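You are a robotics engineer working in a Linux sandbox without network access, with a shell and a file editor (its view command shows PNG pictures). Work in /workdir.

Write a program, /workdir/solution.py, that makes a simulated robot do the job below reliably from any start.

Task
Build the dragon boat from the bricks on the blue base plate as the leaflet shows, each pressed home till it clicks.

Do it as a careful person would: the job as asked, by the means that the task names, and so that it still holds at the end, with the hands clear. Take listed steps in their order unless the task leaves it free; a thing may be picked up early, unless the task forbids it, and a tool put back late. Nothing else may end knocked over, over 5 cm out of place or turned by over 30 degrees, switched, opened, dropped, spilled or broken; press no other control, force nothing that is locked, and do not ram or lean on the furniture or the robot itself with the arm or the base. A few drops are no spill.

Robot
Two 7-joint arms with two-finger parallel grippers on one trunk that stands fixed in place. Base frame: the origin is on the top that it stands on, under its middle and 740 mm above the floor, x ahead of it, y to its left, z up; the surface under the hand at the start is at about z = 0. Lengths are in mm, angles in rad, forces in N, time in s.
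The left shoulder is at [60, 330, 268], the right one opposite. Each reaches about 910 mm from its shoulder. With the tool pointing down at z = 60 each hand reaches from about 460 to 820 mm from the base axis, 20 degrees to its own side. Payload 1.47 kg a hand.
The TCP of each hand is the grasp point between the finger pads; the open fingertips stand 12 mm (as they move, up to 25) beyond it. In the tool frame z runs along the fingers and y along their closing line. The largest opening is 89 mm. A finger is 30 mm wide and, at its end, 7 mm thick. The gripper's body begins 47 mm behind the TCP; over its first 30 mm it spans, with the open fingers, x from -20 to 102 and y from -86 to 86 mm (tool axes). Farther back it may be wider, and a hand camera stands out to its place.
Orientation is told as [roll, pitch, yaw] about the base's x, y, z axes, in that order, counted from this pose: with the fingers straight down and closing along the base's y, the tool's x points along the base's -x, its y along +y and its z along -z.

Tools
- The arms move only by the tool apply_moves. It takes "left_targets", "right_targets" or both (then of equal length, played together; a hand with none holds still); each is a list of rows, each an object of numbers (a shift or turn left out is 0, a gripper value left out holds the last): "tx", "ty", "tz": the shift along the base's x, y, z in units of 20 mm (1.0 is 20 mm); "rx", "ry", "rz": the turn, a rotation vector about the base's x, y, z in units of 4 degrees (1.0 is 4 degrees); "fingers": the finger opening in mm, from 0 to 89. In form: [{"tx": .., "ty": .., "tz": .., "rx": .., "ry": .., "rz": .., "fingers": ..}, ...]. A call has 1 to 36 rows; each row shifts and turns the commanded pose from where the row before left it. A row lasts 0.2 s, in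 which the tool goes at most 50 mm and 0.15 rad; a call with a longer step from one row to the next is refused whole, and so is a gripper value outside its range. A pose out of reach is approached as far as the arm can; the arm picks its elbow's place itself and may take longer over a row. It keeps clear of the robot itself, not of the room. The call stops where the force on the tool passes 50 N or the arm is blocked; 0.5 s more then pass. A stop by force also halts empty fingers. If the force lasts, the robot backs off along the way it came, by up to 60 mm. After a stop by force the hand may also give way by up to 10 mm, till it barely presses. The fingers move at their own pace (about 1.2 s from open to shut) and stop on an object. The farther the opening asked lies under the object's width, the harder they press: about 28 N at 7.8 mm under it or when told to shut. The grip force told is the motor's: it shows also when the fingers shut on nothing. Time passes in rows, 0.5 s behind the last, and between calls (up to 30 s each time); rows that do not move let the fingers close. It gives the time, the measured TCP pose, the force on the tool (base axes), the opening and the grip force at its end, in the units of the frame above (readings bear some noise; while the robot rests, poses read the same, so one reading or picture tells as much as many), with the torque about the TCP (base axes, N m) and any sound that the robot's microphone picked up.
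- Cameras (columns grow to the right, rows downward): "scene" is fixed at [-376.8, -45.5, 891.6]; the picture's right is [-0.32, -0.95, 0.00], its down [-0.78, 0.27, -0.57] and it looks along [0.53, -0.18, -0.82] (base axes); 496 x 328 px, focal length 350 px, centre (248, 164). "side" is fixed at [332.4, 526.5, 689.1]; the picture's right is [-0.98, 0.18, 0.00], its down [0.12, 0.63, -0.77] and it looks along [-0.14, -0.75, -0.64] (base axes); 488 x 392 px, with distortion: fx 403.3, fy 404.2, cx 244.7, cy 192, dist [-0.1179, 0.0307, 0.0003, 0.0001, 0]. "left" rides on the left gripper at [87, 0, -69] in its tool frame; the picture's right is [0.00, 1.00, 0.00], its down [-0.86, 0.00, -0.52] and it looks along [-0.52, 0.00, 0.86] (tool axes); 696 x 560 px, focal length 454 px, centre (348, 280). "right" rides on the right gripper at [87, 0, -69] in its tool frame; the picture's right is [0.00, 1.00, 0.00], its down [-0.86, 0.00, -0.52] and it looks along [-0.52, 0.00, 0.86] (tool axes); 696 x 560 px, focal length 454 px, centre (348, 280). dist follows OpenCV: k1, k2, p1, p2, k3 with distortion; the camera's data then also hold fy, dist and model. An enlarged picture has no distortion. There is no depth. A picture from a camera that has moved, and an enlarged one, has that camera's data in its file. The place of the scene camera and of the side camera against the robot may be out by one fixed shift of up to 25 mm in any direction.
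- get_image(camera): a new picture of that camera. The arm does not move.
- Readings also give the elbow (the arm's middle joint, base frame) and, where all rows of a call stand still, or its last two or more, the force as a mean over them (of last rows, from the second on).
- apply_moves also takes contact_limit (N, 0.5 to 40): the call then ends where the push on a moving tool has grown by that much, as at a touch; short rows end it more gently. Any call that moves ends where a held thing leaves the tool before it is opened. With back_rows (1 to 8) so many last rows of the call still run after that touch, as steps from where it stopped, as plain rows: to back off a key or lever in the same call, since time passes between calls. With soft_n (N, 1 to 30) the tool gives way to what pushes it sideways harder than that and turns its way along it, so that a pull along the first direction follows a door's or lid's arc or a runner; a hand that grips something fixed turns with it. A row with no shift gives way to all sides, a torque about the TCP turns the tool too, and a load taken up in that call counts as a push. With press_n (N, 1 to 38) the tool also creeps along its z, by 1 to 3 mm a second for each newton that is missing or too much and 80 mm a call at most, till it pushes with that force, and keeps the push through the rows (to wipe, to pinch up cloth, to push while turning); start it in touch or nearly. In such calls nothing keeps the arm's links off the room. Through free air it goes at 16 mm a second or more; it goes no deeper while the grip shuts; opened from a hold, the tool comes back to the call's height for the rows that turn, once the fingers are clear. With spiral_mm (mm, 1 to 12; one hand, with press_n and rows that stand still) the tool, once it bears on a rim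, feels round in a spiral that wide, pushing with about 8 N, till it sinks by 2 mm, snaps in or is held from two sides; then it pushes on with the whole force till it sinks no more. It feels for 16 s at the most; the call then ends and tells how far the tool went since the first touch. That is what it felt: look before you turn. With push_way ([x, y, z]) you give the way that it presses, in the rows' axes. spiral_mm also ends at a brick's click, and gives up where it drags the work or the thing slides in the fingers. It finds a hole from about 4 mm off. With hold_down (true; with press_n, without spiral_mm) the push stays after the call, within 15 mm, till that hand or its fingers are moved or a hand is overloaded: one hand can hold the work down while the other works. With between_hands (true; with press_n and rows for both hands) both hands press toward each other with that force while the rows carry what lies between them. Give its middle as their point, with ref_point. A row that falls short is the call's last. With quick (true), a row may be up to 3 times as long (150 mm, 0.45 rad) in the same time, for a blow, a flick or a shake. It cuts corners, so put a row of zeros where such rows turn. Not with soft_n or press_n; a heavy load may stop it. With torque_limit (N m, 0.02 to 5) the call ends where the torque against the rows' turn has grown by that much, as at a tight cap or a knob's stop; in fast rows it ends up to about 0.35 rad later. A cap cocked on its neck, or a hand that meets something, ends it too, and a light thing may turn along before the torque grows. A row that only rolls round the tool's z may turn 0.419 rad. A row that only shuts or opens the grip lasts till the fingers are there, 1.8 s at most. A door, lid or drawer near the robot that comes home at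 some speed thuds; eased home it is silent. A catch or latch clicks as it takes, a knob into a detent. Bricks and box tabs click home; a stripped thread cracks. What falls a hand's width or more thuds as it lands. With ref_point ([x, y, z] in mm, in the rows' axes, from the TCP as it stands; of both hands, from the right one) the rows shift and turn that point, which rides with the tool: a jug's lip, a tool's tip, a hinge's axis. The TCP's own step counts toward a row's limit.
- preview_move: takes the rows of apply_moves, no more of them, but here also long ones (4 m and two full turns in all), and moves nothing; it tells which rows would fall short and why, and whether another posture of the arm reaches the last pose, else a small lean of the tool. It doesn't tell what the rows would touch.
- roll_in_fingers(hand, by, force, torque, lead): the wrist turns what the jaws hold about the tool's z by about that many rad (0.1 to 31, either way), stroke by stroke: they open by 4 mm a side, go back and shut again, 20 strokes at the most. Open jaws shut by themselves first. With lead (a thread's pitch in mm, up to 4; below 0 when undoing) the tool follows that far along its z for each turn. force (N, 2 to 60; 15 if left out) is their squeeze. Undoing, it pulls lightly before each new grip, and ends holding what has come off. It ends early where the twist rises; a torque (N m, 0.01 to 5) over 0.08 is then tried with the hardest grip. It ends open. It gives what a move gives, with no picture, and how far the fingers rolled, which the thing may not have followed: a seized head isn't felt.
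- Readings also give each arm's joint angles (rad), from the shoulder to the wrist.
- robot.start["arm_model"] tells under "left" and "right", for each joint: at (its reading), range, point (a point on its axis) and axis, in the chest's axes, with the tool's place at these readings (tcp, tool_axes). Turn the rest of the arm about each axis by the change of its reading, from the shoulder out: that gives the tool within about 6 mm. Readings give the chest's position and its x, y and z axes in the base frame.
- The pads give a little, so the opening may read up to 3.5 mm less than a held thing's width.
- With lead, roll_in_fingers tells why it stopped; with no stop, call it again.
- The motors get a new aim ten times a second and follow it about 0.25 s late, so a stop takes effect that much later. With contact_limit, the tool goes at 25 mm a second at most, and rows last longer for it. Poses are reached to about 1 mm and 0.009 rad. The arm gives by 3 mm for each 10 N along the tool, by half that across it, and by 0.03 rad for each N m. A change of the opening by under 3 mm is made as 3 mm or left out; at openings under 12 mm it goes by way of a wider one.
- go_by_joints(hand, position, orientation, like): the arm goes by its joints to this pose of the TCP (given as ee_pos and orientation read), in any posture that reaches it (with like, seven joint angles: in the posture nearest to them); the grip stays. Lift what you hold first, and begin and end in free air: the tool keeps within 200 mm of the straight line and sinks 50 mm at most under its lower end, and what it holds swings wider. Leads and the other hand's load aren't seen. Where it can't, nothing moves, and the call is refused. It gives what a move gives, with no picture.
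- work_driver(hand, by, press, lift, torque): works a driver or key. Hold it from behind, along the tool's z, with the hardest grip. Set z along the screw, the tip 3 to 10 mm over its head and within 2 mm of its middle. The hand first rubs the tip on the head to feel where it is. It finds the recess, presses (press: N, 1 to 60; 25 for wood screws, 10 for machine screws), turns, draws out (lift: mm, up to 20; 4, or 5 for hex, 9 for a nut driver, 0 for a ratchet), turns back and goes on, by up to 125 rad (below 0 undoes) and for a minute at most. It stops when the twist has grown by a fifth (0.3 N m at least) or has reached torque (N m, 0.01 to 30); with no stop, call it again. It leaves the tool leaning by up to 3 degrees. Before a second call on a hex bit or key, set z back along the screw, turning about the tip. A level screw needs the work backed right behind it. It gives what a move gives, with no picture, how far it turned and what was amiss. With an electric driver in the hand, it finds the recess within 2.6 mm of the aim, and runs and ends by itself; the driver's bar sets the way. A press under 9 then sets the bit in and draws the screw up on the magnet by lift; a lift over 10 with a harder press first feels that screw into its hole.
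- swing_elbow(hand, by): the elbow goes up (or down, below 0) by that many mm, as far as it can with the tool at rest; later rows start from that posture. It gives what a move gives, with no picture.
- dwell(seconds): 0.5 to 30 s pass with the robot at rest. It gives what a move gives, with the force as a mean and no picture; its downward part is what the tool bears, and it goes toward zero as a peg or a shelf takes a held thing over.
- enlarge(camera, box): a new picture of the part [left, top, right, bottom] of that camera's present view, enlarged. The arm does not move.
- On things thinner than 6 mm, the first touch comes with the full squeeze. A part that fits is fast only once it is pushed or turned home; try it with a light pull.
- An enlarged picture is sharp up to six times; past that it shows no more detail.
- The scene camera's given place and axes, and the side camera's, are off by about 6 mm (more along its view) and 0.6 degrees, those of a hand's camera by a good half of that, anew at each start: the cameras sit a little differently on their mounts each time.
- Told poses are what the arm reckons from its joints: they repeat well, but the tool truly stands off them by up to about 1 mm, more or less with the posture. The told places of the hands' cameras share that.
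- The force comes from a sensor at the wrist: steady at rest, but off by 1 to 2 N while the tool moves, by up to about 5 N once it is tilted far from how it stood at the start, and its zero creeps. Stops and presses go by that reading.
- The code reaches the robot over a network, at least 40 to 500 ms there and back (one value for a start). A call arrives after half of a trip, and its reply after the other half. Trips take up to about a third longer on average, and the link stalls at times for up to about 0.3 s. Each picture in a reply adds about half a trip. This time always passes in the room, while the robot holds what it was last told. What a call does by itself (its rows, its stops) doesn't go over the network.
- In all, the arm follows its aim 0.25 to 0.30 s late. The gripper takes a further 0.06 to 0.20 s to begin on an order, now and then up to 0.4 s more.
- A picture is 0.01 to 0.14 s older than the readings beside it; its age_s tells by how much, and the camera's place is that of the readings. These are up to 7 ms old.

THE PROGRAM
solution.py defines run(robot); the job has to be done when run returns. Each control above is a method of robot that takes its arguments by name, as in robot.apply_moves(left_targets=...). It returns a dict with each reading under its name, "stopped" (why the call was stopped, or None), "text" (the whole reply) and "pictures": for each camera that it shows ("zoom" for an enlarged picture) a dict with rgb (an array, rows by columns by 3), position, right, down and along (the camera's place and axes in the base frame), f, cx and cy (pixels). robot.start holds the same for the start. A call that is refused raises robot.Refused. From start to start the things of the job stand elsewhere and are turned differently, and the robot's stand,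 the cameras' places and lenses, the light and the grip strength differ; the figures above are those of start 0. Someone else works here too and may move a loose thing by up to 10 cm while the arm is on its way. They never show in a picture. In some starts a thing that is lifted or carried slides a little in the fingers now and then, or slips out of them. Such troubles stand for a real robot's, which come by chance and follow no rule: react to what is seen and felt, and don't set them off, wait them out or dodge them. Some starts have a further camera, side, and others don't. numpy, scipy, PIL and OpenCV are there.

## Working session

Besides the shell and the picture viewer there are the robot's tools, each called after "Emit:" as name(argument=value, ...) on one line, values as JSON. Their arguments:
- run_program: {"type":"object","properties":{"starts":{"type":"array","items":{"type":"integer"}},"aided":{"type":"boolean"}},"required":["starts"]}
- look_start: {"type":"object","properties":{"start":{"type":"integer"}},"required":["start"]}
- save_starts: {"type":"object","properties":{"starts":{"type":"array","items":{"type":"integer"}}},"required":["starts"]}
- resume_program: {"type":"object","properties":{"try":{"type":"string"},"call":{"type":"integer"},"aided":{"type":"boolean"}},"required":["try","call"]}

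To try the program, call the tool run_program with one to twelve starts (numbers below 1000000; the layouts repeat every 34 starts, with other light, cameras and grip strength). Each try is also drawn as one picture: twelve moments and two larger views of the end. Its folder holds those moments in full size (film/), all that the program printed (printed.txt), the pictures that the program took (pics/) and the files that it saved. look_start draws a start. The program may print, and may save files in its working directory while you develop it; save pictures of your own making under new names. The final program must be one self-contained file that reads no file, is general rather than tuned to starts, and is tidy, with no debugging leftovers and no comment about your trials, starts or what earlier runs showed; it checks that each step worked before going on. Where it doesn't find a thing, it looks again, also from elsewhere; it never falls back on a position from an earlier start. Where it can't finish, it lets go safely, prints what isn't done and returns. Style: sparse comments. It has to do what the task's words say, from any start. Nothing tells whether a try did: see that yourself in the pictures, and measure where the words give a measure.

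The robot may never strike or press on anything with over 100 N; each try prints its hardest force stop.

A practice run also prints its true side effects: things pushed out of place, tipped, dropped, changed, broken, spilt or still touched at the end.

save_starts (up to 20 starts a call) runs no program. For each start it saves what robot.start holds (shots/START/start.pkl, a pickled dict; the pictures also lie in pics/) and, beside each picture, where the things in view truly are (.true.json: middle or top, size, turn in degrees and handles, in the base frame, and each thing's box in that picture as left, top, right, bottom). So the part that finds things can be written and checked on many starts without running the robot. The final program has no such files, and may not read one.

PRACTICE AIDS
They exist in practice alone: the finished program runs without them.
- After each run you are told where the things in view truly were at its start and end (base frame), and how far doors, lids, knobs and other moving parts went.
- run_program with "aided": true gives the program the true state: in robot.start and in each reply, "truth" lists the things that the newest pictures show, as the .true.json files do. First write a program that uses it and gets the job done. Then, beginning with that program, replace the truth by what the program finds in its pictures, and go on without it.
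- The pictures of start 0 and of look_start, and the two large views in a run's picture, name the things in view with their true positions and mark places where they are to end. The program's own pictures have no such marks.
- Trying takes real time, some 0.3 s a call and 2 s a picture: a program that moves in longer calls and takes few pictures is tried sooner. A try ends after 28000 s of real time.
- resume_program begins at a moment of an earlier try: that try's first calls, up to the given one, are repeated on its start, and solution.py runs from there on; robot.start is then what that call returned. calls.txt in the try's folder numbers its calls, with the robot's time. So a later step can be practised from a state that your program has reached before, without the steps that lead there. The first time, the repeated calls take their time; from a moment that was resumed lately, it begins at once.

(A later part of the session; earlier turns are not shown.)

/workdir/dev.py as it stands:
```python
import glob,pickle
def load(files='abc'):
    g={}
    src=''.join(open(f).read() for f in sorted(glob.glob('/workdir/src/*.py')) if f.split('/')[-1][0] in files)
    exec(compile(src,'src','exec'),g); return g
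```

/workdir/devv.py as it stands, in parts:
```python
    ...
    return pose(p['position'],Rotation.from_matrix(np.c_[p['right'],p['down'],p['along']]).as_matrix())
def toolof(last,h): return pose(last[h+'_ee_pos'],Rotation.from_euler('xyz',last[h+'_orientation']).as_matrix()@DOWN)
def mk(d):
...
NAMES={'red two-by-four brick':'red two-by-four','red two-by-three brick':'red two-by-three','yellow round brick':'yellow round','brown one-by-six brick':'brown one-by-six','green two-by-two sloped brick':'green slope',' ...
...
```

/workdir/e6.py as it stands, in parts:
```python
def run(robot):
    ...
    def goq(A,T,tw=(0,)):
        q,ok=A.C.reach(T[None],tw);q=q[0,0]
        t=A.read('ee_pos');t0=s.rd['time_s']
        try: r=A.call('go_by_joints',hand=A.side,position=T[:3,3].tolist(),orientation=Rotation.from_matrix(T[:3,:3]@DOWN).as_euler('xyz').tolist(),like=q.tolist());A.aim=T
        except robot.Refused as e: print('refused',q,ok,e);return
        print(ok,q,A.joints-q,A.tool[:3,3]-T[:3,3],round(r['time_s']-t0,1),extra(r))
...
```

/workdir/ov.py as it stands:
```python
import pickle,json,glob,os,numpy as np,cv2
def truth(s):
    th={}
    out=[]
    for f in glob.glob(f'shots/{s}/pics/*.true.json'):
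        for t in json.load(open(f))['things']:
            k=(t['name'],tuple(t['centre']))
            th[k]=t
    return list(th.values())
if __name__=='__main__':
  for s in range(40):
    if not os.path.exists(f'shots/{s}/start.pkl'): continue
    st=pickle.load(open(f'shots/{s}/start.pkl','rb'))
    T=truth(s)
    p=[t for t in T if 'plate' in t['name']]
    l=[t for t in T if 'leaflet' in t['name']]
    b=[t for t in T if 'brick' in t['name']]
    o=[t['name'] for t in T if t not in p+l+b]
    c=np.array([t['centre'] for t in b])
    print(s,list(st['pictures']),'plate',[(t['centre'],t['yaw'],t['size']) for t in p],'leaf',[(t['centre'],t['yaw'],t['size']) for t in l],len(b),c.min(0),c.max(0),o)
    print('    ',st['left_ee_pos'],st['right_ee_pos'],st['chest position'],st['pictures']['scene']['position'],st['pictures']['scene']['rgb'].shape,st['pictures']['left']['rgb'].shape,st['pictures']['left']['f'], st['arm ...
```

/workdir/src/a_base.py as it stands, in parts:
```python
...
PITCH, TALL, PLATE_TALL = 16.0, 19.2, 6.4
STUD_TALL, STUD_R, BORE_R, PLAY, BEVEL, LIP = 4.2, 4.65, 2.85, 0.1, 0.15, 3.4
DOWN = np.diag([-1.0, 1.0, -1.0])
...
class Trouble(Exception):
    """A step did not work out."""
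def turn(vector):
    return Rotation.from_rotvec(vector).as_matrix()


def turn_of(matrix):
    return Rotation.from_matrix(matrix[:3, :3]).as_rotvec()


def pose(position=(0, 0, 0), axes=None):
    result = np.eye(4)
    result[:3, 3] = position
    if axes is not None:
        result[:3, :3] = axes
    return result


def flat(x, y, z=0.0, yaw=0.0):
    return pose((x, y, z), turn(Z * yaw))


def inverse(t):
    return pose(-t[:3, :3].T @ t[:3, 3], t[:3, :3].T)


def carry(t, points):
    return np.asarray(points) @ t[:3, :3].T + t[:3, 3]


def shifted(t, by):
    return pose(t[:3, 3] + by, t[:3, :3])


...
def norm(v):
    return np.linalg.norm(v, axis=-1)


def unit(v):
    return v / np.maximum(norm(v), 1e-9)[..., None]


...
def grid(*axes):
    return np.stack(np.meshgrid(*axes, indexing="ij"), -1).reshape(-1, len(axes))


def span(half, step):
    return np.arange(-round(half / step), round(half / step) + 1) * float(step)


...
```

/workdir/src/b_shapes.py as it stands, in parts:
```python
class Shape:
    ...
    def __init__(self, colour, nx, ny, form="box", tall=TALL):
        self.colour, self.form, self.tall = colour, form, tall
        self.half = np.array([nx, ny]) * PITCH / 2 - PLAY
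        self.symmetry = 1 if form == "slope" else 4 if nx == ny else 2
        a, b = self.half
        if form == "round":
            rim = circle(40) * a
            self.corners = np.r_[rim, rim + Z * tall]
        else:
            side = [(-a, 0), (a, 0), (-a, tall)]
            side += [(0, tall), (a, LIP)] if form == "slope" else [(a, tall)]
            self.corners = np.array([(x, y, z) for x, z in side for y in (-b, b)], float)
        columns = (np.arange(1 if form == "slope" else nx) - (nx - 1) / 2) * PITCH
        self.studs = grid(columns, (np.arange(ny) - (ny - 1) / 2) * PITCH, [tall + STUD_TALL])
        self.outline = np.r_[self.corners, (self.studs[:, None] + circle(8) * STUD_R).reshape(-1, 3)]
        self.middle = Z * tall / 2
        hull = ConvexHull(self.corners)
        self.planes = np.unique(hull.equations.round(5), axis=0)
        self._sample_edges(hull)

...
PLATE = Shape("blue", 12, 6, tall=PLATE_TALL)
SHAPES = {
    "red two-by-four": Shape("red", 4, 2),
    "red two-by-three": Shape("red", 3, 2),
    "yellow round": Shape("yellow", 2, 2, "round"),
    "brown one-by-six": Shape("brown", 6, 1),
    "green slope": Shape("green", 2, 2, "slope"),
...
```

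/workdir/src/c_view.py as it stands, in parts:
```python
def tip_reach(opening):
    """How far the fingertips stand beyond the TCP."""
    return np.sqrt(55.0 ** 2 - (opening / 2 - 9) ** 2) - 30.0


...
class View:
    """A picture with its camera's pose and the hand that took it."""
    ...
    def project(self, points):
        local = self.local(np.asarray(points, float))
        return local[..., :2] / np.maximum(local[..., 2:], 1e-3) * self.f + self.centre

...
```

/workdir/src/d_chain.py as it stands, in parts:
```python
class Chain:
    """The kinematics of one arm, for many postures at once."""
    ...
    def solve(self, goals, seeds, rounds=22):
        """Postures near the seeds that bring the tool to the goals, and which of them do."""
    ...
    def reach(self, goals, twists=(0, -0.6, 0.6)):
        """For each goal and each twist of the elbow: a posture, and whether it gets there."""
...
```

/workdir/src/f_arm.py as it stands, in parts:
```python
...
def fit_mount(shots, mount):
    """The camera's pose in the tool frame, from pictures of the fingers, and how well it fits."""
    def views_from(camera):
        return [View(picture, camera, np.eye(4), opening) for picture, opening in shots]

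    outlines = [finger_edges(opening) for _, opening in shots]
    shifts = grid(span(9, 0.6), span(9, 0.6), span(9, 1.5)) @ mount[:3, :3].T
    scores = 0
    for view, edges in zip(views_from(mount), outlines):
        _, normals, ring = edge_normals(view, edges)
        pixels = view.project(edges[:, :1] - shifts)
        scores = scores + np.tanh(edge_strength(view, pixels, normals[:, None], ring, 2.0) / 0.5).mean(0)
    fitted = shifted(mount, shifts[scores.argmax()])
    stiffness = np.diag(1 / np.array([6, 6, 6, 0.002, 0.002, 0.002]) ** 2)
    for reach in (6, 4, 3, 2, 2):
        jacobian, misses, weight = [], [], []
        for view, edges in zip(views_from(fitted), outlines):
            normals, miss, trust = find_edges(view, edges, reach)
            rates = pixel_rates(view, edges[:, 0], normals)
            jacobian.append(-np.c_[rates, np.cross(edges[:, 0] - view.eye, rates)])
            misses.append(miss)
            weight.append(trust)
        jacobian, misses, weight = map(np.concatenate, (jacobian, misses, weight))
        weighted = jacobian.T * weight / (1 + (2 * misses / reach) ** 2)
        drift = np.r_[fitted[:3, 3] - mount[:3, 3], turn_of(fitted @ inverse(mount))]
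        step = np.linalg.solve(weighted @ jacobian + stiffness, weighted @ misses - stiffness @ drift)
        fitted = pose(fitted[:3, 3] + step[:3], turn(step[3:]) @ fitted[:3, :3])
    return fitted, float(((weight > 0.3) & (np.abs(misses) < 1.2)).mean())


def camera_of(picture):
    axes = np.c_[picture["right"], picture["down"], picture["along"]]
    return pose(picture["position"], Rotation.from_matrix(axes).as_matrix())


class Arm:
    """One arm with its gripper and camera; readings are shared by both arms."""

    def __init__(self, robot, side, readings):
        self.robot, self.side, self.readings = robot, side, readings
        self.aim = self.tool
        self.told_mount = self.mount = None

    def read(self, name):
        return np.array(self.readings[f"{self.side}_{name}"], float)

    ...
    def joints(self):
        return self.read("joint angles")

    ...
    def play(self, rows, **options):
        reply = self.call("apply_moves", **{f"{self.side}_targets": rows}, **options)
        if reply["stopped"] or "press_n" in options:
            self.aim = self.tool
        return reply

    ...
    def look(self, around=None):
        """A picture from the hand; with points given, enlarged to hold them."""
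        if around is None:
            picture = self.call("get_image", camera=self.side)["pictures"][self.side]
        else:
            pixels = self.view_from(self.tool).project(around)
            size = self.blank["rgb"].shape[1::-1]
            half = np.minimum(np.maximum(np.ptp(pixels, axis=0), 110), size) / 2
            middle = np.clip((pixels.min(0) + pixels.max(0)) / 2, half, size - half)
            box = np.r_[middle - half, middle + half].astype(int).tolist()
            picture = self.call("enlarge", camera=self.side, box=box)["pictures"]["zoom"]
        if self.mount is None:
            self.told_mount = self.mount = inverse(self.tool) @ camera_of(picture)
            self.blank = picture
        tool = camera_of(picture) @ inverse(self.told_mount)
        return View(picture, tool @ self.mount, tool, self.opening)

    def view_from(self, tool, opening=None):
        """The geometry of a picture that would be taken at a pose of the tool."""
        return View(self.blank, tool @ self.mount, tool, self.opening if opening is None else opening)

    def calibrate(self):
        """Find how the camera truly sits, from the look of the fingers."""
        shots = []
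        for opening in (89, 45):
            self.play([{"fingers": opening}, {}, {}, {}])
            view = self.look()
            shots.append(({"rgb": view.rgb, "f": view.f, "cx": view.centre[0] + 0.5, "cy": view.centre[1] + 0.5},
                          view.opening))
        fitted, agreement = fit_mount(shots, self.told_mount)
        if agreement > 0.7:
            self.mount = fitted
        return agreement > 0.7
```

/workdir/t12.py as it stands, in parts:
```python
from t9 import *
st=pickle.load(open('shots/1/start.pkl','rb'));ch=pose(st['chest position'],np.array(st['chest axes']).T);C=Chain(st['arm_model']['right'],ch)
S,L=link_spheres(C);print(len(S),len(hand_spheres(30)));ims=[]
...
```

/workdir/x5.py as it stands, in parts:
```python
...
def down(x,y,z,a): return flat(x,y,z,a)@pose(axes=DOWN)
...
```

```bash
cd /workdir; sed -i 's/4.2, 4.65, 2.85, 0.1, 0.15/4.2, 4.65, 2.95, 0.1, 0.15/' src/a_base.py
cat > src/e_room.py <<'E'


def block(frame, low, high, radius=0.0):
    """An obstacle: a box whose outline is grown by radius round its z."""
    low, high = np.array(low, float), np.array(high, float)
    return frame @ pose((low + high) / 2), (high - low) / 2, radius


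def rod(start, end, radius, cap=0.7):
    along = unit(np.subtract(end, start))
    side = unit(np.cross(along, X if abs(along[0]) < 0.9 else Y))
    frame = pose(start, np.c_[side, np.cross(along, side), along])
    return block(frame, -Z * radius * cap, Z * (norm(np.subtract(end, start)) + radius * cap), radius)


def part_blocks(shape, at, exact=False):
    """A brick as obstacles: one hull, or its body and each stud."""
    half, radius = (np.zeros(2), shape.half[0]) if shape.form == "round" else (shape.half, 0.0)
    blocks = [block(at, np.r_[-half, 0], np.r_[half, shape.tall + (0 if exact else STUD_TALL)], radius)]
    return blocks + [block(at, stud - Z * STUD_TALL, stud, STUD_R) for stud in shape.studs if exact]


def gaps(spheres, blocks, most=60.0):
    """For each set of spheres (sets, spheres, 4): the gap to the nearest obstacle."""
    flat_spheres = spheres.reshape(-1, 4).astype(np.float32)
    result = np.full(len(flat_spheres), most, np.float32)
    lows, highs = (flat_spheres[:, :3].T + sign * (flat_spheres[:, 3] + most) for sign in (-1, 1))
    for frame, half, radius in blocks:
        extent = np.abs(frame[:3, :3]) @ (half + [radius, radius, 0])
        near = (lows < (frame[:3, 3] + extent)[:, None]) & (highs > (frame[:3, 3] - extent)[:, None])
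        near = np.flatnonzero(near[0] & near[1] & near[2])
        if len(near):
            out = np.abs((flat_spheres[near, :3] - frame[:3, 3]) @ frame[:3, :3]) - half
            across = norm(out[:, :2].clip(0)) + out[:, :2].max(1).clip(None, 0) - radius
            gap = np.hypot(across.clip(0), out[:, 2].clip(0)) + np.maximum(across, out[:, 2]).clip(None, 0)
            result[near] = np.minimum(result[near], gap - flat_spheres[near, 3])
    return result.reshape(spheres.shape[:2]).min(1)


def beads(start, end, radius):
    """Spheres (x, y, z, radius) that fill a rod."""
    count = int(np.ceil(norm(np.subtract(end, start)) / radius * 1.2)) + 1
    return np.linspace(np.r_[start, radius], np.r_[end, radius], count)


def link_rods(chain):
    """The arm's links as rods: the link, both ends and the radius."""
    shoulder, _, upper, elbow, wrist, _, flange = chain.points
    axes = chain.axes
    forearm = axes[4] * np.sign(axes[4] @ (wrist - elbow))
    knee = wrist - forearm * (forearm @ (wrist - elbow))
    crown = flange - chain.tool[:3, 2] * 97
    middle = shoulder + 0.55 * (upper - shoulder)
    return [
        (1, shoulder, shoulder + 85 * axes[1], 50),
        (1, shoulder + 85 * axes[1], middle + 75 * axes[1], 50),
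        (2, middle, upper, 48),
        (2, elbow, elbow - 60 * axes[3], 52),
        (3, elbow - 60 * axes[3], knee + 70 * forearm - 45 * axes[3], 48),
        (4, knee + 90 * forearm, wrist - 110 * forearm, 48),
        (4, wrist - 110 * forearm, wrist + 35 * axes[5], 48),
        (5, wrist - 25 * axes[5], crown, 46),
        (5, crown, flange, 43),
    ]


def hand_spheres(opening):
    """Spheres round the fingers, the gripper's body and the camera, in the tool frame."""
    inner, tip = opening / 2, tip_reach(opening)
    fingers = [(x, inner + 3.3, tip - z, 4.2) for x in (-11.8, -4, 4, 11.8) for z in (4.2, 11)]
    fingers += [(x, inner + 6, tip - z, 8.5) for x in (-7.5, 7.5) for z in (21, 32)]
    half = np.r_[fingers, beads((0, inner + 12, tip - 46), (0, 40 + 0.68 * inner, tip - 70), 16),
                 [(0, 32, -68, 23), (12, 20, -88, 32), (-8, 20, -88, 32), (0, 16, -122, 40)]]
    extras = [(0, 0, -68, 23), (92, 0, -78, 23), (-42, 0, -100, 24)]
    return np.r_[half, half * [1, -1, 1, 1], extras, beads((72, 0, -98), (45, 0, -118), 12)]


def carry_spheres(frames, spheres):
    """Spheres moved by frames (sets, 1 or spheres, 4, 4)."""
    middles = (frames[..., :3, :3] @ spheres[:, :3, None])[..., 0] + frames[..., :3, 3]
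    return np.concatenate([middles, np.broadcast_to(spheres[:, 3:], middles.shape[:2] + (1,))], 2)


HOME = np.eye(4)
MAST = [block(HOME, (0, 0, 0), (0, 0, 45), 51), block(HOME, (0, 0, 0), (0, 0, 80), 42),
        block(HOME, (-115, -34, 75), (78, 34, 118)), rod((0, 0, 105), (-180, -30, 900), 24, 0)]
TABLE = block(HOME, (-2000, -2000, -200), (2000, 2000, 0))


def stand_blocks(shoulder):
    """An arm's column with its foot and plug."""
    foot = flat(*shoulder[:2])
    return [block(foot, (0, 0, 0), (0, 0, 300), 52), block(foot, (0, 0, 0), (0, 0, 12), 65),
            block(foot, (-92, -32, 0), (0, 32, 55))]
E
python - <<'E'
s=open('/workdir/src/f_arm.py').read()
i=s.index('class Arm:')
open('/workdir/src/f_mount.py','w').write(s[:i].rstrip()+'\n')
E
rm src/f_arm.py
cat > src/g_arm.py <<'E'


class Arm:
    """One arm with its gripper and camera; readings are shared by both arms."""

    def __init__(self, robot, side, readings):
        self.robot, self.side, self.readings = robot, side, readings
        chest = pose(readings["chest position"], np.array(readings["chest axes"]).T)
        self.chain = Chain(readings["arm_model"][side], chest)
        self.rods = link_rods(self.chain)
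        strings = [beads(*ends) for _, *ends in self.rods]
        self.spheres = np.concatenate(strings)
        self.riders = np.repeat([link for link, *_ in self.rods], [len(string) for string in strings])
        self.aim = self.tool
        self.blank = readings["pictures"][side]
        self.mount = self.told_mount = inverse(self.tool) @ camera_of(self.blank)
        self.load = self.held = None
        self.clicked = False

    def read(self, name):
        return np.array(self.readings[f"{self.side}_{name}"], float)

    @property
    def tool(self):
        return pose(self.read("ee_pos"), Rotation.from_euler("xyz", self.read("orientation")).as_matrix() @ DOWN)

    @property
    def opening(self):
        return float(self.read("opening"))

    @property
    def joints(self):
        return self.read("joint angles")

    def call(self, name, **arguments):
        reply = getattr(self.robot, name)(**arguments)
        self.readings.update({key: value for key, value in reply.items() if key != "pictures"})
        self.clicked |= any(line.startswith("heard") and "click" in line for line in reply["text"].split("\n"))
        return reply

    def play(self, rows, **options):
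        reply = self.call("apply_moves", **{f"{self.side}_targets": rows}, **options)
        if reply["stopped"] or "press_n" in options:
            self.aim = self.tool
        return reply

    def move(self, *goals, step=25.0, **options):
        """Go straight through poses of the tool; tells whether nothing stopped it."""
        rows = []
        for goal in goals:
            shift, spin = goal[:3, 3] - self.aim[:3, 3], turn_of(goal @ inverse(self.aim))
            count = int(max(1, np.ceil(norm(shift) / step), np.ceil(norm(spin) / 0.12)))
            values = np.r_[shift / 20, np.degrees(spin) / 4] / count
            rows += [dict(zip(("tx", "ty", "tz", "rx", "ry", "rz"), values.tolist())) for _ in range(count)]
            self.aim = goal
        return not any(self.play(rows[first:first + 36], **options)["stopped"] for first in range(0, len(rows), 36))

    def shift(self, by, **options):
        return self.move(shifted(self.aim, by), **options)

    def grip(self, opening):
        self.play([{"fingers": float(np.clip(opening, 0, 89))}, {}])

    def press(self, force, rows=6):
        self.play([{} for _ in range(rows)], press_n=force, push_way=[0, 0, -1])

    def look(self, around=None):
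        """A picture from the hand; with points given, enlarged to hold them."""
        if around is None:
            picture = self.call("get_image", camera=self.side)["pictures"][self.side]
        else:
            plain = self.view_from(self.tool)
            pixels = plain.project(around).clip(0, plain.size)
            half = np.minimum(np.maximum(np.ptp(pixels, axis=0), plain.size / 6), plain.size) / 2
            middle = np.clip((pixels.min(0) + pixels.max(0)) / 2, half, plain.size - half)
            box = np.r_[middle - half, middle + half].astype(int).tolist()
            picture = self.call("enlarge", camera=self.side, box=box)["pictures"]["zoom"]
        tool = camera_of(picture) @ inverse(self.told_mount)
        return View(picture, tool @ self.mount, tool, self.opening)

    def view_from(self, tool, opening=None):
        """The geometry of a picture that would be taken at a pose of the tool."""
        return View(self.blank, tool @ self.mount, tool, self.opening if opening is None else opening)

    def calibrate(self):
        """Find how the camera truly sits, from the look of the fingers."""
        shots = []
        for opening in (45, 89):
            self.grip(opening)
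            shots.append((self.call("get_image", camera=self.side)["pictures"][self.side], self.opening))
        fitted, agreement = fit_mount(shots, self.told_mount)
        if agreement > 0.7:
            self.mount = fitted
        return agreement > 0.7

    def blocks(self):
        """The arm as it stands, as obstacles."""
        links = self.chain.links(self.joints[None])[0]
        rods = [rod(*carry(links[link], [start, end]), radius + 4, 1) for link, start, end, radius in self.rods]
        return rods + [block(self.tool, (-65, -86, -165), (40, 86, 30)), block(self.tool, (0, -25, -130), (115, 25, -50))]

    def clearance(self, postures, blocks, opening, loaded=False):
        """For each posture: the gap from the arm to the obstacles and to itself."""
        links = self.chain.links(postures)
        hand = hand_spheres(opening)
        if loaded and self.load is not None:
            cells = self.load.cells + self.load.middle
            hand = np.r_[hand, np.c_[carry(self.held, cells), np.full(len(cells), 11.5)]]
        spheres = np.concatenate([carry_spheres(links[:, self.riders], self.spheres),
                                  carry_spheres(links[:, 6:] @ self.chain.tool, hand)], 1)
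        riders = np.r_[self.riders, np.full(len(hand), 6)]
        upper, outer = spheres[:, riders < 3][:, :-4], spheres[:, riders > 4]
        outer = outer[:, outer[0, :, 3] > 20]
        own = norm(upper[:, :, None, :3] - outer[:, None, :, :3]) - upper[:, :, None, 3] - outer[:, None, :, 3]
        stand = gaps(spheres[:, riders > 3], stand_blocks(self.chain.shoulder))
        return np.minimum.reduce([gaps(spheres, blocks), stand, own.min((1, 2)) + 8])

    def route(self, goal, blocks):
        """Postures through which the arm gets to the goal with room to spare, or None."""
        def room(postures):
            return self.clearance(np.array(postures), blocks + [TABLE], self.opening, loaded=True)

        def free(first, last):
            count = int(np.abs((last - first) * [12, 12, 8, 10, 4, 4, 2]).sum()) + 3
            line = np.linspace(first, last, count)
            return (room(line) > np.minimum(20, least + 30 * norm(line[:, None, :6] - ends[:, :6]).min(1))).all()

        start = self.joints
        ends = np.array([start, goal])
        least = room(ends).min() - 2
        if free(start, goal):
            return [goal]
        random = np.random.default_rng(0)
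        tools, leaving, arriving = self.chain.tools(ends), [], []
        for spread in (0.4, 0.8, 1.5):
            share = random.uniform(-0.2, 1.2, (160, 1)).clip(0, 1)
            seeds = start + share * (goal - start)
            seeds[:, 6] += random.normal(0, spread, len(seeds)) * (random.random(len(seeds)) < 0.4)
            vias = self.chain.tools(seeds)
            vias[:, :3, 3] += spread * (random.normal(0, 90, (len(seeds), 3)) * [1, 1, 0.7] + Z * 110)
            vias, good = self.chain.solve(vias, seeds)
            vias = vias[good][room(vias[good]) > 22] if good.any() else vias[good]
            for via in vias[np.argsort(norm(vias - start) + norm(vias - goal))][:50]:
                out, back = free(start, via), free(via, goal)
                if out and back:
                    return [via, goal]
                leaving += [via] * bool(out)
                arriving += [via] * bool(back)
            pairs = sorted(((a, b) for a in leaving for b in arriving), key=lambda pair: norm(pair[0] - pair[1]))
            for first, second in pairs[:60]:
                if free(first, second):
                    return [first, second, goal]
        return None

    def travel(self, goal, blocks):
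        """Go by the joints to a posture."""
        route = self.route(goal, blocks)
        if route is None:
            raise Trouble("there is no free way for the arm")
        last = self.joints
        for via in route:
            pieces = int(np.abs(via - last)[:6].max() / 0.9) + 1
            for posture in np.linspace(last, via, pieces + 1)[1:]:
                tool = self.chain.tools(posture[None])[0]
                angles = Rotation.from_matrix(tool[:3, :3] @ DOWN).as_euler("xyz")
                try:
                    reply = self.call("go_by_joints", hand=self.side, position=tool[:3, 3].tolist(),
                                      orientation=angles.tolist(), like=posture.tolist())
                except self.robot.Refused as refusal:
                    raise Trouble(f"the arm refused a move: {refusal}") from None
                self.aim = self.tool if reply["stopped"] else tool
                if reply["stopped"]:
                    raise Trouble(f"the arm was stopped on its way: {reply['stopped']}")
            last = via

    def approaches(self, tools, blocks, opening, back, twists=(0, -0.6, 0.6)):
        """For each pose of the tool: the cost of coming in along the fingers, and the posture to begin in."""
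        postures, good = self.chain.reach(tools, twists)
        postures, good = postures.reshape(-1, 7), good.ravel()
        goals = np.repeat(tools, len(twists), 0)
        gap, margin = np.full(len(goals), 60.0), np.full(len(goals), 1.0)
        for distance in (0, 0.15 * back, 0.5 * back, back):
            live = np.flatnonzero(good)
            if not len(live):
                break
            postures[live], good[live] = self.chain.solve(goals[live] @ pose(-Z * distance), postures[live])
            gap[live] = np.minimum(gap[live], self.clearance(postures[live], blocks, opening))
            limits = np.minimum(postures[live] - self.chain.low, self.chain.high - postures[live])
            margin[live] = np.minimum(margin[live], np.minimum(limits.min(1), postures[live, 3] - 0.45))
            good &= (gap > 0.3) & (margin > 0.05)
        cost = 3 * np.exp(-gap.clip(0) / 8) + 3 * np.exp(-margin.clip(0) / 0.12) + 0.4 * np.abs(postures[:, 2])
        cost = np.where(good, cost, np.inf).reshape(len(tools), -1)
        best = cost.argmin(1) + np.arange(len(tools)) * len(twists)
        return cost.min(1), postures[best]
E
python - <<'E'
s=open('/workdir/src/b_shapes.py').read()
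s=s.replace('''        columns = (np.arange(1 if form == "slope" else nx) - (nx - 1) / 2) * PITCH
        self.studs = grid(columns, (np.arange(ny) - (ny - 1) / 2) * PITCH, [tall + STUD_TALL])
''','''        self.cells = grid(np.arange(nx) - (nx - 1) / 2, np.arange(ny) - (ny - 1) / 2, [0]) * PITCH
        self.studs = self.cells[:ny if form == "slope" else None] + Z * (tall + STUD_TALL)
''')
open('/workdir/src/b_shapes.py','w').write(s)
E
cat > src/h_model.py <<'E'


# The leaflet's bricks in order: name, column and row of the middle, level, quarter turns.
LEAFLET = [
    ("red two-by-four", 3.5, 2.5, 0, 0), ("red two-by-four", 7.5, 2.5, 0, 0),
    ("red two-by-three", 1, 2.5, 1, 0), ("red two-by-three", 9, 2.5, 1, 0),
    ("yellow round", 5.5, 2.5, 1, 0),
    ("brown one-by-six", 3, 2.5, 1, 1), ("brown one-by-six", 7, 2.5, 1, 1),
    ("green slope", 0.5, 2.5, 2, 0),
    ("green two-by-two", 9.5, 2.5, 2, 0),
    ("green two-by-three", 10, 2.5, 3, 0),
    ("orange slope", 8.5, 2.5, 4, 2),
    ("white round", 10, 2, 4, 0), ("white round", 10, 3, 4, 0),
]
LEANS = ((0,), (-0.2, 0.2), (-0.4, 0.4), (-0.6, 0.6), (-0.85, 0.85))
TIP_HALF = 16.0


class Grip:
    """A way to hold or press a brick: the tool's pose in the brick's frame, and what speaks against it."""

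    def __init__(self, point, heading, lean, width, cost=0.0, by_stud=False):
        self.width, self.lean, self.by_stud, self.cost = width, lean, by_stud, cost + 6 * abs(lean)
        tips = np.add(point, Z * (TIP_HALF - 4) * np.sin(abs(lean)))
        self.tool = flat(*tips, heading) @ pose(axes=turn(Y * lean) @ DOWN) @ pose(-Z * tip_reach(width))


class Step:
    """One brick of the model: its place on the plate, and the studs that take it."""

    def __init__(self, name, column, row, level, quarters, built):
        self.name, self.shape = name, SHAPES[name]
        self.at = flat((column - 5.5) * PITCH, (row - 2.5) * PITCH, PLATE_TALL + level * TALL, quarters * np.pi / 2)
        back = inverse(self.at)
        studs = np.concatenate([carry(back @ at, shape.studs) for shape, at in built]) - Z * STUD_TALL
        self.support = studs[(np.abs(studs) < np.r_[self.shape.half, 1]).all(1)]
        self.bearing = self.support.mean(0)
        beside = [carry(back @ at, shape.cells) for shape, at in built] + [np.zeros((0, 3))]
        offsets = (self.shape.cells[:, None] - np.concatenate(beside)).reshape(-1, 3)
        self.away = np.sign(offsets[np.abs(norm(offsets) - PITCH) < 1].sum(0).round())

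    def grips(self, leans):
        """Ways to hold the brick while it is set down."""
        found = body_grips(self.shape, self.bearing, leans, 50, 7.0)
        if len(self.shape.cells) == 1 and 0 in leans:
            for heading in np.arange(8) * np.pi / 4:
                point = 11 * np.array([np.cos(heading), np.sin(heading), 0]) + Z * TALL
                found.append(Grip(point, heading, 0, 2 * STUD_R, 3.0, by_stud=True))
        return found

    def presses(self, leans):
        """Ways to press on the brick's studs with shut fingers."""
        return [Grip(self.bearing + Z * (TALL + STUD_TALL) + turn(Z * heading) @ X * offset, heading, lean, 0.0, abs(offset) / 9)
                for heading in np.arange(8) * np.pi / 4 for offset in (0, -9, 9) for lean in leans]


def body_grips(shape, middle, leans, widest, height):
    """Ways to hold a brick by two sides, near a point of it, with the fingertips at a height."""
    found = []
    for quarter in range(4):
        across = quarter % 2
        length, width = shape.half[across], 2 * shape.half[1 - across]
        if width > widest or (across and shape.form == "slope"):
            continue
        along = turn(Z * quarter * np.pi / 2) @ X
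        for offset in (0, -9.5, 9.5, -35, 35):
            place = middle @ along + offset
            if abs(place) < length + 2 and (abs(offset) < 10 or length > 40):
                cost = abs(offset) / 12 + 0.5 * (offset < -10) + 0.02 * (width - 16) - 0.01 * length
                found += [Grip(place * along + Z * height, quarter * np.pi / 2, lean, width, cost) for lean in leans]
    return found


def model_steps():
    built, steps = [(PLATE, HOME)], []
    for entry in LEAFLET:
        steps.append(Step(*entry, built))
        built.append((steps[-1].shape, steps[-1].at))
    return steps


def variants(shape, at):
    """The poses that a brick can't be told apart in."""
    count = 12 if len(shape.cells) == 1 else shape.symmetry
    return [at @ flat(0, 0, 0, k * 2 * np.pi / count) for k in range(count)]


def leaflet_blocks(leaflet, shoulders):
    """The leaflet on its stand, the wall behind it and the ends of the table."""
    along = carry(inverse(leaflet), shoulders)[:, 0]
    page = leaflet @ PAGE
    return [block(page, (-214, -4, -8), (214, PAGE_SIZE[1] + 4, 5)), block(leaflet, (-214, -20, 0), (214, 100, 150)),
            block(leaflet, (-1500, 105, 0), (1500, 600, 900)),
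            block(leaflet, (-1500, -1500, 0), (min(-650, along.min() - 150), 600, 900)),
            block(leaflet, (max(760, along.max() + 250), -1500, 0), (1500, 600, 400))]


PAGE_SIZE = (420.0, 297.0)
PAGE = pose((0, -96.5, 2), turn(X * np.radians(62)))
E
python - <<'E'
from devv import *
for s in model_steps(): print(s.name,len(s.support),s.bearing,s.away,len(s.grips((0,))))
E
```

```text
red two-by-four 8 [0. 0. 0.] [0. 0. 0.] 6
red two-by-four 8 [0. 0. 0.] [1. 0. 0.] 6
red two-by-three 2 [16.  0. -0.] [0. 0. 0.] 12
red two-by-three 4 [-8.  0. -0.] [0. 0. 0.] 12
yellow round 4 [ 0.  0. -0.] [0. 0. 0.] 12
brown one-by-six 2 [ 0.  0. -0.] [ 0. -1.  0.] 10
brown one-by-six 2 [ 0.  0. -0.] [0. 0. 0.] 10
green slope 4 [0. 0. 0.] [0. 0. 0.] 6
green two-by-two 4 [0. 0. 0.] [0. 0. 0.] 12
green two-by-three 4 [-8.  0.  0.] [0. 0. 0.] 12
orange slope 2 [-8. -0. -0.] [0. 0. 0.] 6
white round 1 [ 0.  0. -0.] [1. 0. 0.] 20
white round 1 [ 0.  0. -0.] [1. 1. 0.] 20
```

```bash
cd /workdir; cat > src/k_scene.py <<'E'


class Brick:
    def __init__(self, name, at):
        self.name, self.shape, self.at = name, SHAPES[name], at


class Scene:
    """What is known of the table, and how the arms get about on it."""

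    def __init__(self, robot):
        readings = dict(robot.start)
        self.arms = [Arm(robot, side, readings) for side in ("left", "right")]
        self.leaflet = self.plate = None
        self.built, self.loose, self.rests = [(PLATE, HOME)], [], {}

    def other(self, arm):
        return self.arms[arm is self.arms[0]]

    def fixtures(self, arm):
        blocks = MAST + stand_blocks(self.other(arm).chain.shoulder)
        if self.leaflet is not None:
            blocks = blocks + leaflet_blocks(self.leaflet, [each.chain.shoulder for each in self.arms])
        return blocks

    def blocks(self, arm, skip=None, level=None):
        """All obstacles for an arm while the other rests; bricks of the model at a level are drawn stud by stud."""
        other = self.other(arm)
        blocks = self.fixtures(arm) + other.blocks(self.rests.get(other, other.joints))
        for brick in self.loose:
            blocks += part_blocks(brick.shape, brick.at) if brick is not skip else []
        for shape, at in self.built if self.plate is not None else []:
            blocks += part_blocks(shape, self.plate @ at, level is not None and abs(at[2, 3] - level) < 1)
        return blocks

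    def choose_rests(self):
        """For each arm a posture that is clear of the room and far from the other arm's work."""
        for arm in self.arms:
            foot, other = arm.chain.shoulder * [1, 1, 0], self.other(arm).chain.shoulder
            tools = np.array([flat(*(foot + radius * way + Z * z), np.arctan2(*-way[1::-1])) @ pose(axes=DOWN)
                              for way in circle(24) for radius, z in ((300, 330), (360, 420))])
            postures, good = arm.chain.reach(tools, (0,))
            postures, tools = postures[good], tools[good[:, 0]]
            room = arm.clearance(postures, self.fixtures(arm), 89)
            work = np.array([other, (other + self.leaflet[:3, 3]) / 2, self.leaflet[:3, 3]])
            apart = norm((tools[:, None, :3, 3] - work)[..., :2]).min(1)
            self.rests[arm] = postures[(apart.clip(0, 600) + 20 * room.clip(None, 35) - 40 * abs(postures[:, 0])).argmax()]

    def rest(self, arm):
        if np.abs(arm.joints - self.rests[arm]).max() > 0.15:
            other = self.other(arm)
            arm.travel(self.rests[arm], self.blocks(arm) + other.blocks(other.joints))

    def travel(self, arm, posture):
        self.rest(self.other(arm))
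        arm.travel(posture, self.blocks(arm))
E
python - <<'E'
s=open('/workdir/src/g_arm.py').read()
s=s.replace('''    def blocks(self):
        """The arm as it stands, as obstacles."""
        links = self.chain.links(self.joints[None])[0]
''','''    def blocks(self, posture):
        """The arm in a posture, as obstacles."""
        links = self.chain.links(posture[None])[0]
        tool = links[6] @ self.chain.tool
''').replace("block(self.tool, (-65","block(tool, (-65").replace("block(self.tool, (0, -25","block(tool, (0, -25")
open('/workdir/src/g_arm.py','w').write(s)
E
cat > src/m_plan.py <<'E'


PICK_BACK, PLACE_BACK = 70.0, 75.0


def gape(grip):
    """The opening with which the fingers come down round a brick."""
    return grip.width + (4 if grip.by_stud else 15)


class Plan:
    def __init__(self, cost=np.inf, arm=None, brick=None, grip=None, at=None, posture=None):
        self.cost, self.arm, self.brick, self.grip, self.at, self.posture = cost, arm, brick, grip, at, posture


def cheapest(plans):
    return min(plans, key=lambda plan: plan.cost, default=Plan())


class Planner(Searcher):
    """Chooses arms, grips and postures."""

    def weigh(self, arm, plans, blocks, back, opening):
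        """Add to each plan the cost of getting the hand there; keep those that can be done."""
        for width in {opening(plan.grip) for plan in plans}:
            group = [plan for plan in plans if opening(plan.grip) == width]
            tools = np.array([plan.at @ plan.grip.tool for plan in group])
            for plan, cost, posture in zip(group, *arm.approaches(tools, blocks, width, back)):
                plan.cost, plan.posture = plan.cost + cost, posture
        return [plan for plan in plans if np.isfinite(plan.cost)]

    def placings(self, arm, step, grips, at=None):
        at = shifted(self.plate @ step.at if at is None else at, Z * 2)
        plans = [Plan(grip.cost, arm, None, grip, at) for grip in grips]
        return self.weigh(arm, plans, self.blocks(arm, level=step.at[2, 3]), PLACE_BACK, lambda grip: grip.width + 2)

    def pickings(self, arm, brick, offers, poses=None):
        """Ways to take a brick by the grips of the offered plans."""
        plans = [Plan(offer.cost, arm, brick, offer.grip, at)
                 for at in poses or variants(brick.shape, brick.at) for offer in offers]
        return self.weigh(arm, plans, self.blocks(arm, skip=brick), PICK_BACK, gape)

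    def direct_plan(self, step, bricks):
        """The best way for one arm to take one of the bricks straight to its place."""
        best = Plan()
        for leans in LEANS[:4]:
            if best.cost < 6 * abs(leans[0]) + 2.5:
                break
            for arm in self.arms:
                offers = sorted(self.placings(arm, step, step.grips(leans)), key=lambda plan: plan.cost)
                offers = [offer for offer in offers[:8] if offer.cost < best.cost]
                best = cheapest([best] + [plan for brick in bricks for plan in self.pickings(arm, brick, offers)])
        return best

    def free_spots(self, brick):
        """Places on the table with room round them."""
        spots = carry(self.leaflet, grid(span(480, 40), np.arange(-560, -170, 40.0), [0]))
        blocks = self.blocks(self.arms[0], skip=brick) + stand_blocks(self.arms[0].chain.shoulder)
        need = norm(brick.shape.half) + 32
        room = gaps(np.c_[spots + Z * 15, np.zeros(len(spots))][:, None], blocks, 150)
        return spots[room > need], room[room > need] - need

    def relay_plan(self, step, bricks):
        """The best way to move one of the bricks to where it can be taken to its place: a picking and a setting down."""
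        offers = []
        for leans in LEANS[:4]:
            if cheapest(offers).cost > 6 * abs(leans[0]) + 1:
                offers += [offer for arm in self.arms for offer in self.placings(arm, step, step.grips(leans))]
        if not offers:
            return Plan(), None
        placer = cheapest(offers).arm
        offers = sorted((offer for offer in offers if offer.arm is placer), key=lambda plan: plan.cost)[:2]
        takes = []
        for leans in LEANS:
            if cheapest(takes).cost > 6 * abs(leans[0]) + 1:
                loose = [Plan(grip.cost, grip=grip) for grip in body_grips(step.shape, 0 * Z, leans, 66, 4.0)]
                takes += [plan for arm in self.arms for brick in bricks for plan in self.pickings(arm, brick, loose)]
        for take in sorted(takes, key=lambda plan: plan.cost)[:4]:
            spots, room = self.free_spots(take.brick)
            reaches = [norm(spots[:, :2] - arm.chain.shoulder[:2]) for arm in (take.arm, placer)]
            awkward = sum(((reach - 430) / 200) ** 2 for reach in reaches) + np.exp(-room / 20)
            poses = [flat(*spot, yaw) for spot in spots[np.argsort(awkward)[:10]] for yaw in np.arange(12) * np.pi / 6]
            downs = self.pickings(take.arm, take.brick, [take], poses)
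            for down in sorted(downs, key=lambda plan: plan.cost)[:12]:
                again = cheapest(self.pickings(placer, take.brick, offers, variants(step.shape, down.at)))
                if again.cost < offers[0].cost + 2.5:
                    return Plan(down.cost + again.cost, take.arm, take.brick, take.grip, take.at, take.posture), down
        return Plan(), None
E
cat > src/l_search.py <<'E'


class Searcher(Scene):
    pass
E
cat > t14.py <<'E'
from devv import *
import ov
class FakeRobot:
    def __init__(s,st): s.start=st
def from_truth(J,T):
    for t in T:
        at=flat(*t['centre'][:2],0,np.radians(t['yaw']))
        if 'plate' in t['name']: J.plate=at
        elif 'leaflet' in t['name']: J.leaflet=at
        else: J.loose.append(Brick(NAMES[t['name']],at))
if __name__=='__main__':
  for s in map(int,sys.argv[1:]):
    st=pickle.load(open(f'shots/{s}/start.pkl','rb'));J=Planner(FakeRobot(st));from_truth(J,ov.truth(s));J.choose_rests();t0=time.time();out=[]
    for step in model_steps():
        bricks=[b for b in J.loose if b.name==step.name]
        if not bricks: out.append('none');J.built.append((step.shape,step.at));continue
        p=J.direct_plan(step,bricks);txt=''
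        if p.cost>8:
            r,down=J.relay_plan(step,bricks);txt=f'({p.cost:.0f})'
            if r.cost+2<p.cost: r.brick.at=down.at;txt+=f'{r.arm.side[0]}{r.grip.lean or ""}>';p=J.direct_plan(step,bricks)
        out.append(txt+(f'{p.arm.side[0].upper()}{p.cost:.0f}'+(f'/{p.grip.lean}' if p.grip.lean else '')+'s'*p.grip.by_stud if p.arm else 'FAIL'))
        J.loose.remove(p.brick or bricks[0]);J.built.append((step.shape,step.at))
    print(s,' '.join(out),f'{time.time()-t0:.0f}s',flush=True)
E
export OMP_NUM_THREADS=1 OPENBLAS_NUM_THREADS=1; python t14.py $(seq 0 16) > /tmp/o1 2>&1 & python t14.py $(seq 17 24) $(seq 26 33) > /tmp/o2 2>&1; wait; cat /tmp/o1 /tmp/o2
```

```text
0 R4 R5/-0.4 R2 R7/0.6 L3/-0.2 L5 L7/0.4 R2 R5/-0.4 R5/-0.4 R4/-0.2 (inf)FAIL (inf)FAIL 2s
1 R2 L2 L2 L2 R3 R5 R4 L2 L2 L2 L3 L3 L7s 1s
2 L2 R3 R2 L2 R2 L4 L4 R2 L2 R3 R3 L5 (inf)l-0.6>R6s 3s
3 L3 L4/-0.2 L2 R5/-0.4 R6/-0.4 R6 R7/0.4 R2 R5/-0.4 R5/-0.4 R4/-0.2 (inf)FAIL (inf)FAIL 2s
4 R2 L2 L2 R2 R5/-0.4 R5 L7/0.2 R4 L2 L2 L3/-0.2 R3 R6s 2s
5 L2 L4/-0.2 R2 L3/-0.2 L4 R5 L6 L2 L3 L2 R2 R3 L8s 1s
6 R2 R2 L2 L5/-0.4 L2 L5 R5 L2 L3/-0.2 L2 R6/-0.4 R3 R5s 2s
7 L6/-0.4 (inf)l-0.85>L4/-0.2 L5/-0.2 L6/-0.2 R5/-0.2 R6/0.2 L8/-0.2 (inf)r>L4/-0.4 L3 R5/-0.4 R4/0.2 L3 (inf)l>R6s 4s
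8 R2 R8/-0.6 R2 R3 L5/-0.2 R5 L6 R6/0.4 L2 L2 R3 R3 R5s 2s
9 R3/0.2 L5/-0.4 R2 R4/-0.2 R2 R6 R8/0.4 L4/-0.2 R2 L2 R2 L3 L6s 2s
10 L4 R4/-0.2 R3 L4 R2 L5 L6 R2 R2 R2 R4/-0.2 L4 (inf)l-0.6>R5s 3s
11 L2 L5/-0.4 L2 R2 R2 R4 L5 R2 R2 R2 R2 R3 L7s 1s
12 L2 L2 R2 L2 R2 L4 R5 L2 R6/-0.4 R2 R2 L3 L5s 2s
13 R2 L4/-0.2 L2 R2 R2 R5 R7/0.4 R2 L3 R6/-0.6 L2 R3 R6s 2s
14 L2 L3 R2 R4/-0.2 R2 L5 R7/0.4 R2 L2 L2 R3 R3 R6s 1s
15 R3/-0.2 R5/-0.4 L2 R3/-0.2 L3/-0.2 R5 L5 L2 R5/-0.4 L4 R3 (inf)FAIL (inf)FAIL 2s
16 R2 L4/-0.2 R2 L3/0.2 R2 R5 (inf)l0.4>R5 R2 R3 L5/-0.4 R2 L4/0.2 (inf)l-0.2>R7s 3s
17 R2 L4/-0.2 R2 L2 R2 L5 R5 R2 R2 R2 R2 R3 (inf)l-0.4>L5s 3s
18 L2 L2 R2 L2 R2 R5 L7 R2 R2 L2 R5/-0.2 L3 none 1s
19 L2 L2 L2 R2 L2 L4 R5 R3/-0.2 R2 L2 R2 L3 L5s 1s
20 L2 R5/-0.2 R3 L3 R2 L5 R6 R4/-0.2 R2 R2 L2 L3 (inf)l-0.2>L5s 2s
21 R6/-0.4 L6/-0.6 R2 R2 R2 L6/0.2 L7/0.4 L2 L2 L5/0.4 L3/0.2 L3 L6s 2s
22 R2 L2 L2 R2 R5/-0.4 L4 R5 R2 L2 L2 R2 L3 L6s 2s
23 R2 L5/-0.2 R2 L5/-0.4 L2 L5 R6/-0.2 L2 L2 R6/0.4 L3 R3 L6s 2s
Traceback (most recent call last):
  File "/workdir/t14.py", line 13, in <module>
    st=pickle.load(open(f'shots/{s}/start.pkl','rb'));J=Planner(FakeRobot(st));from_truth(J,ov.truth(s));J.choose_rests();t0=time.time();out=[]
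                                                                               ~~~~~~~~~~^^^^^^^^^^^^^^^
  File "/workdir/t14.py", line 10, in from_truth
    else: J.loose.append(Brick(NAMES[t['name']],at))
                               ~~~~~^^^^^^^^^^^
KeyError: 'bulb holder'
```

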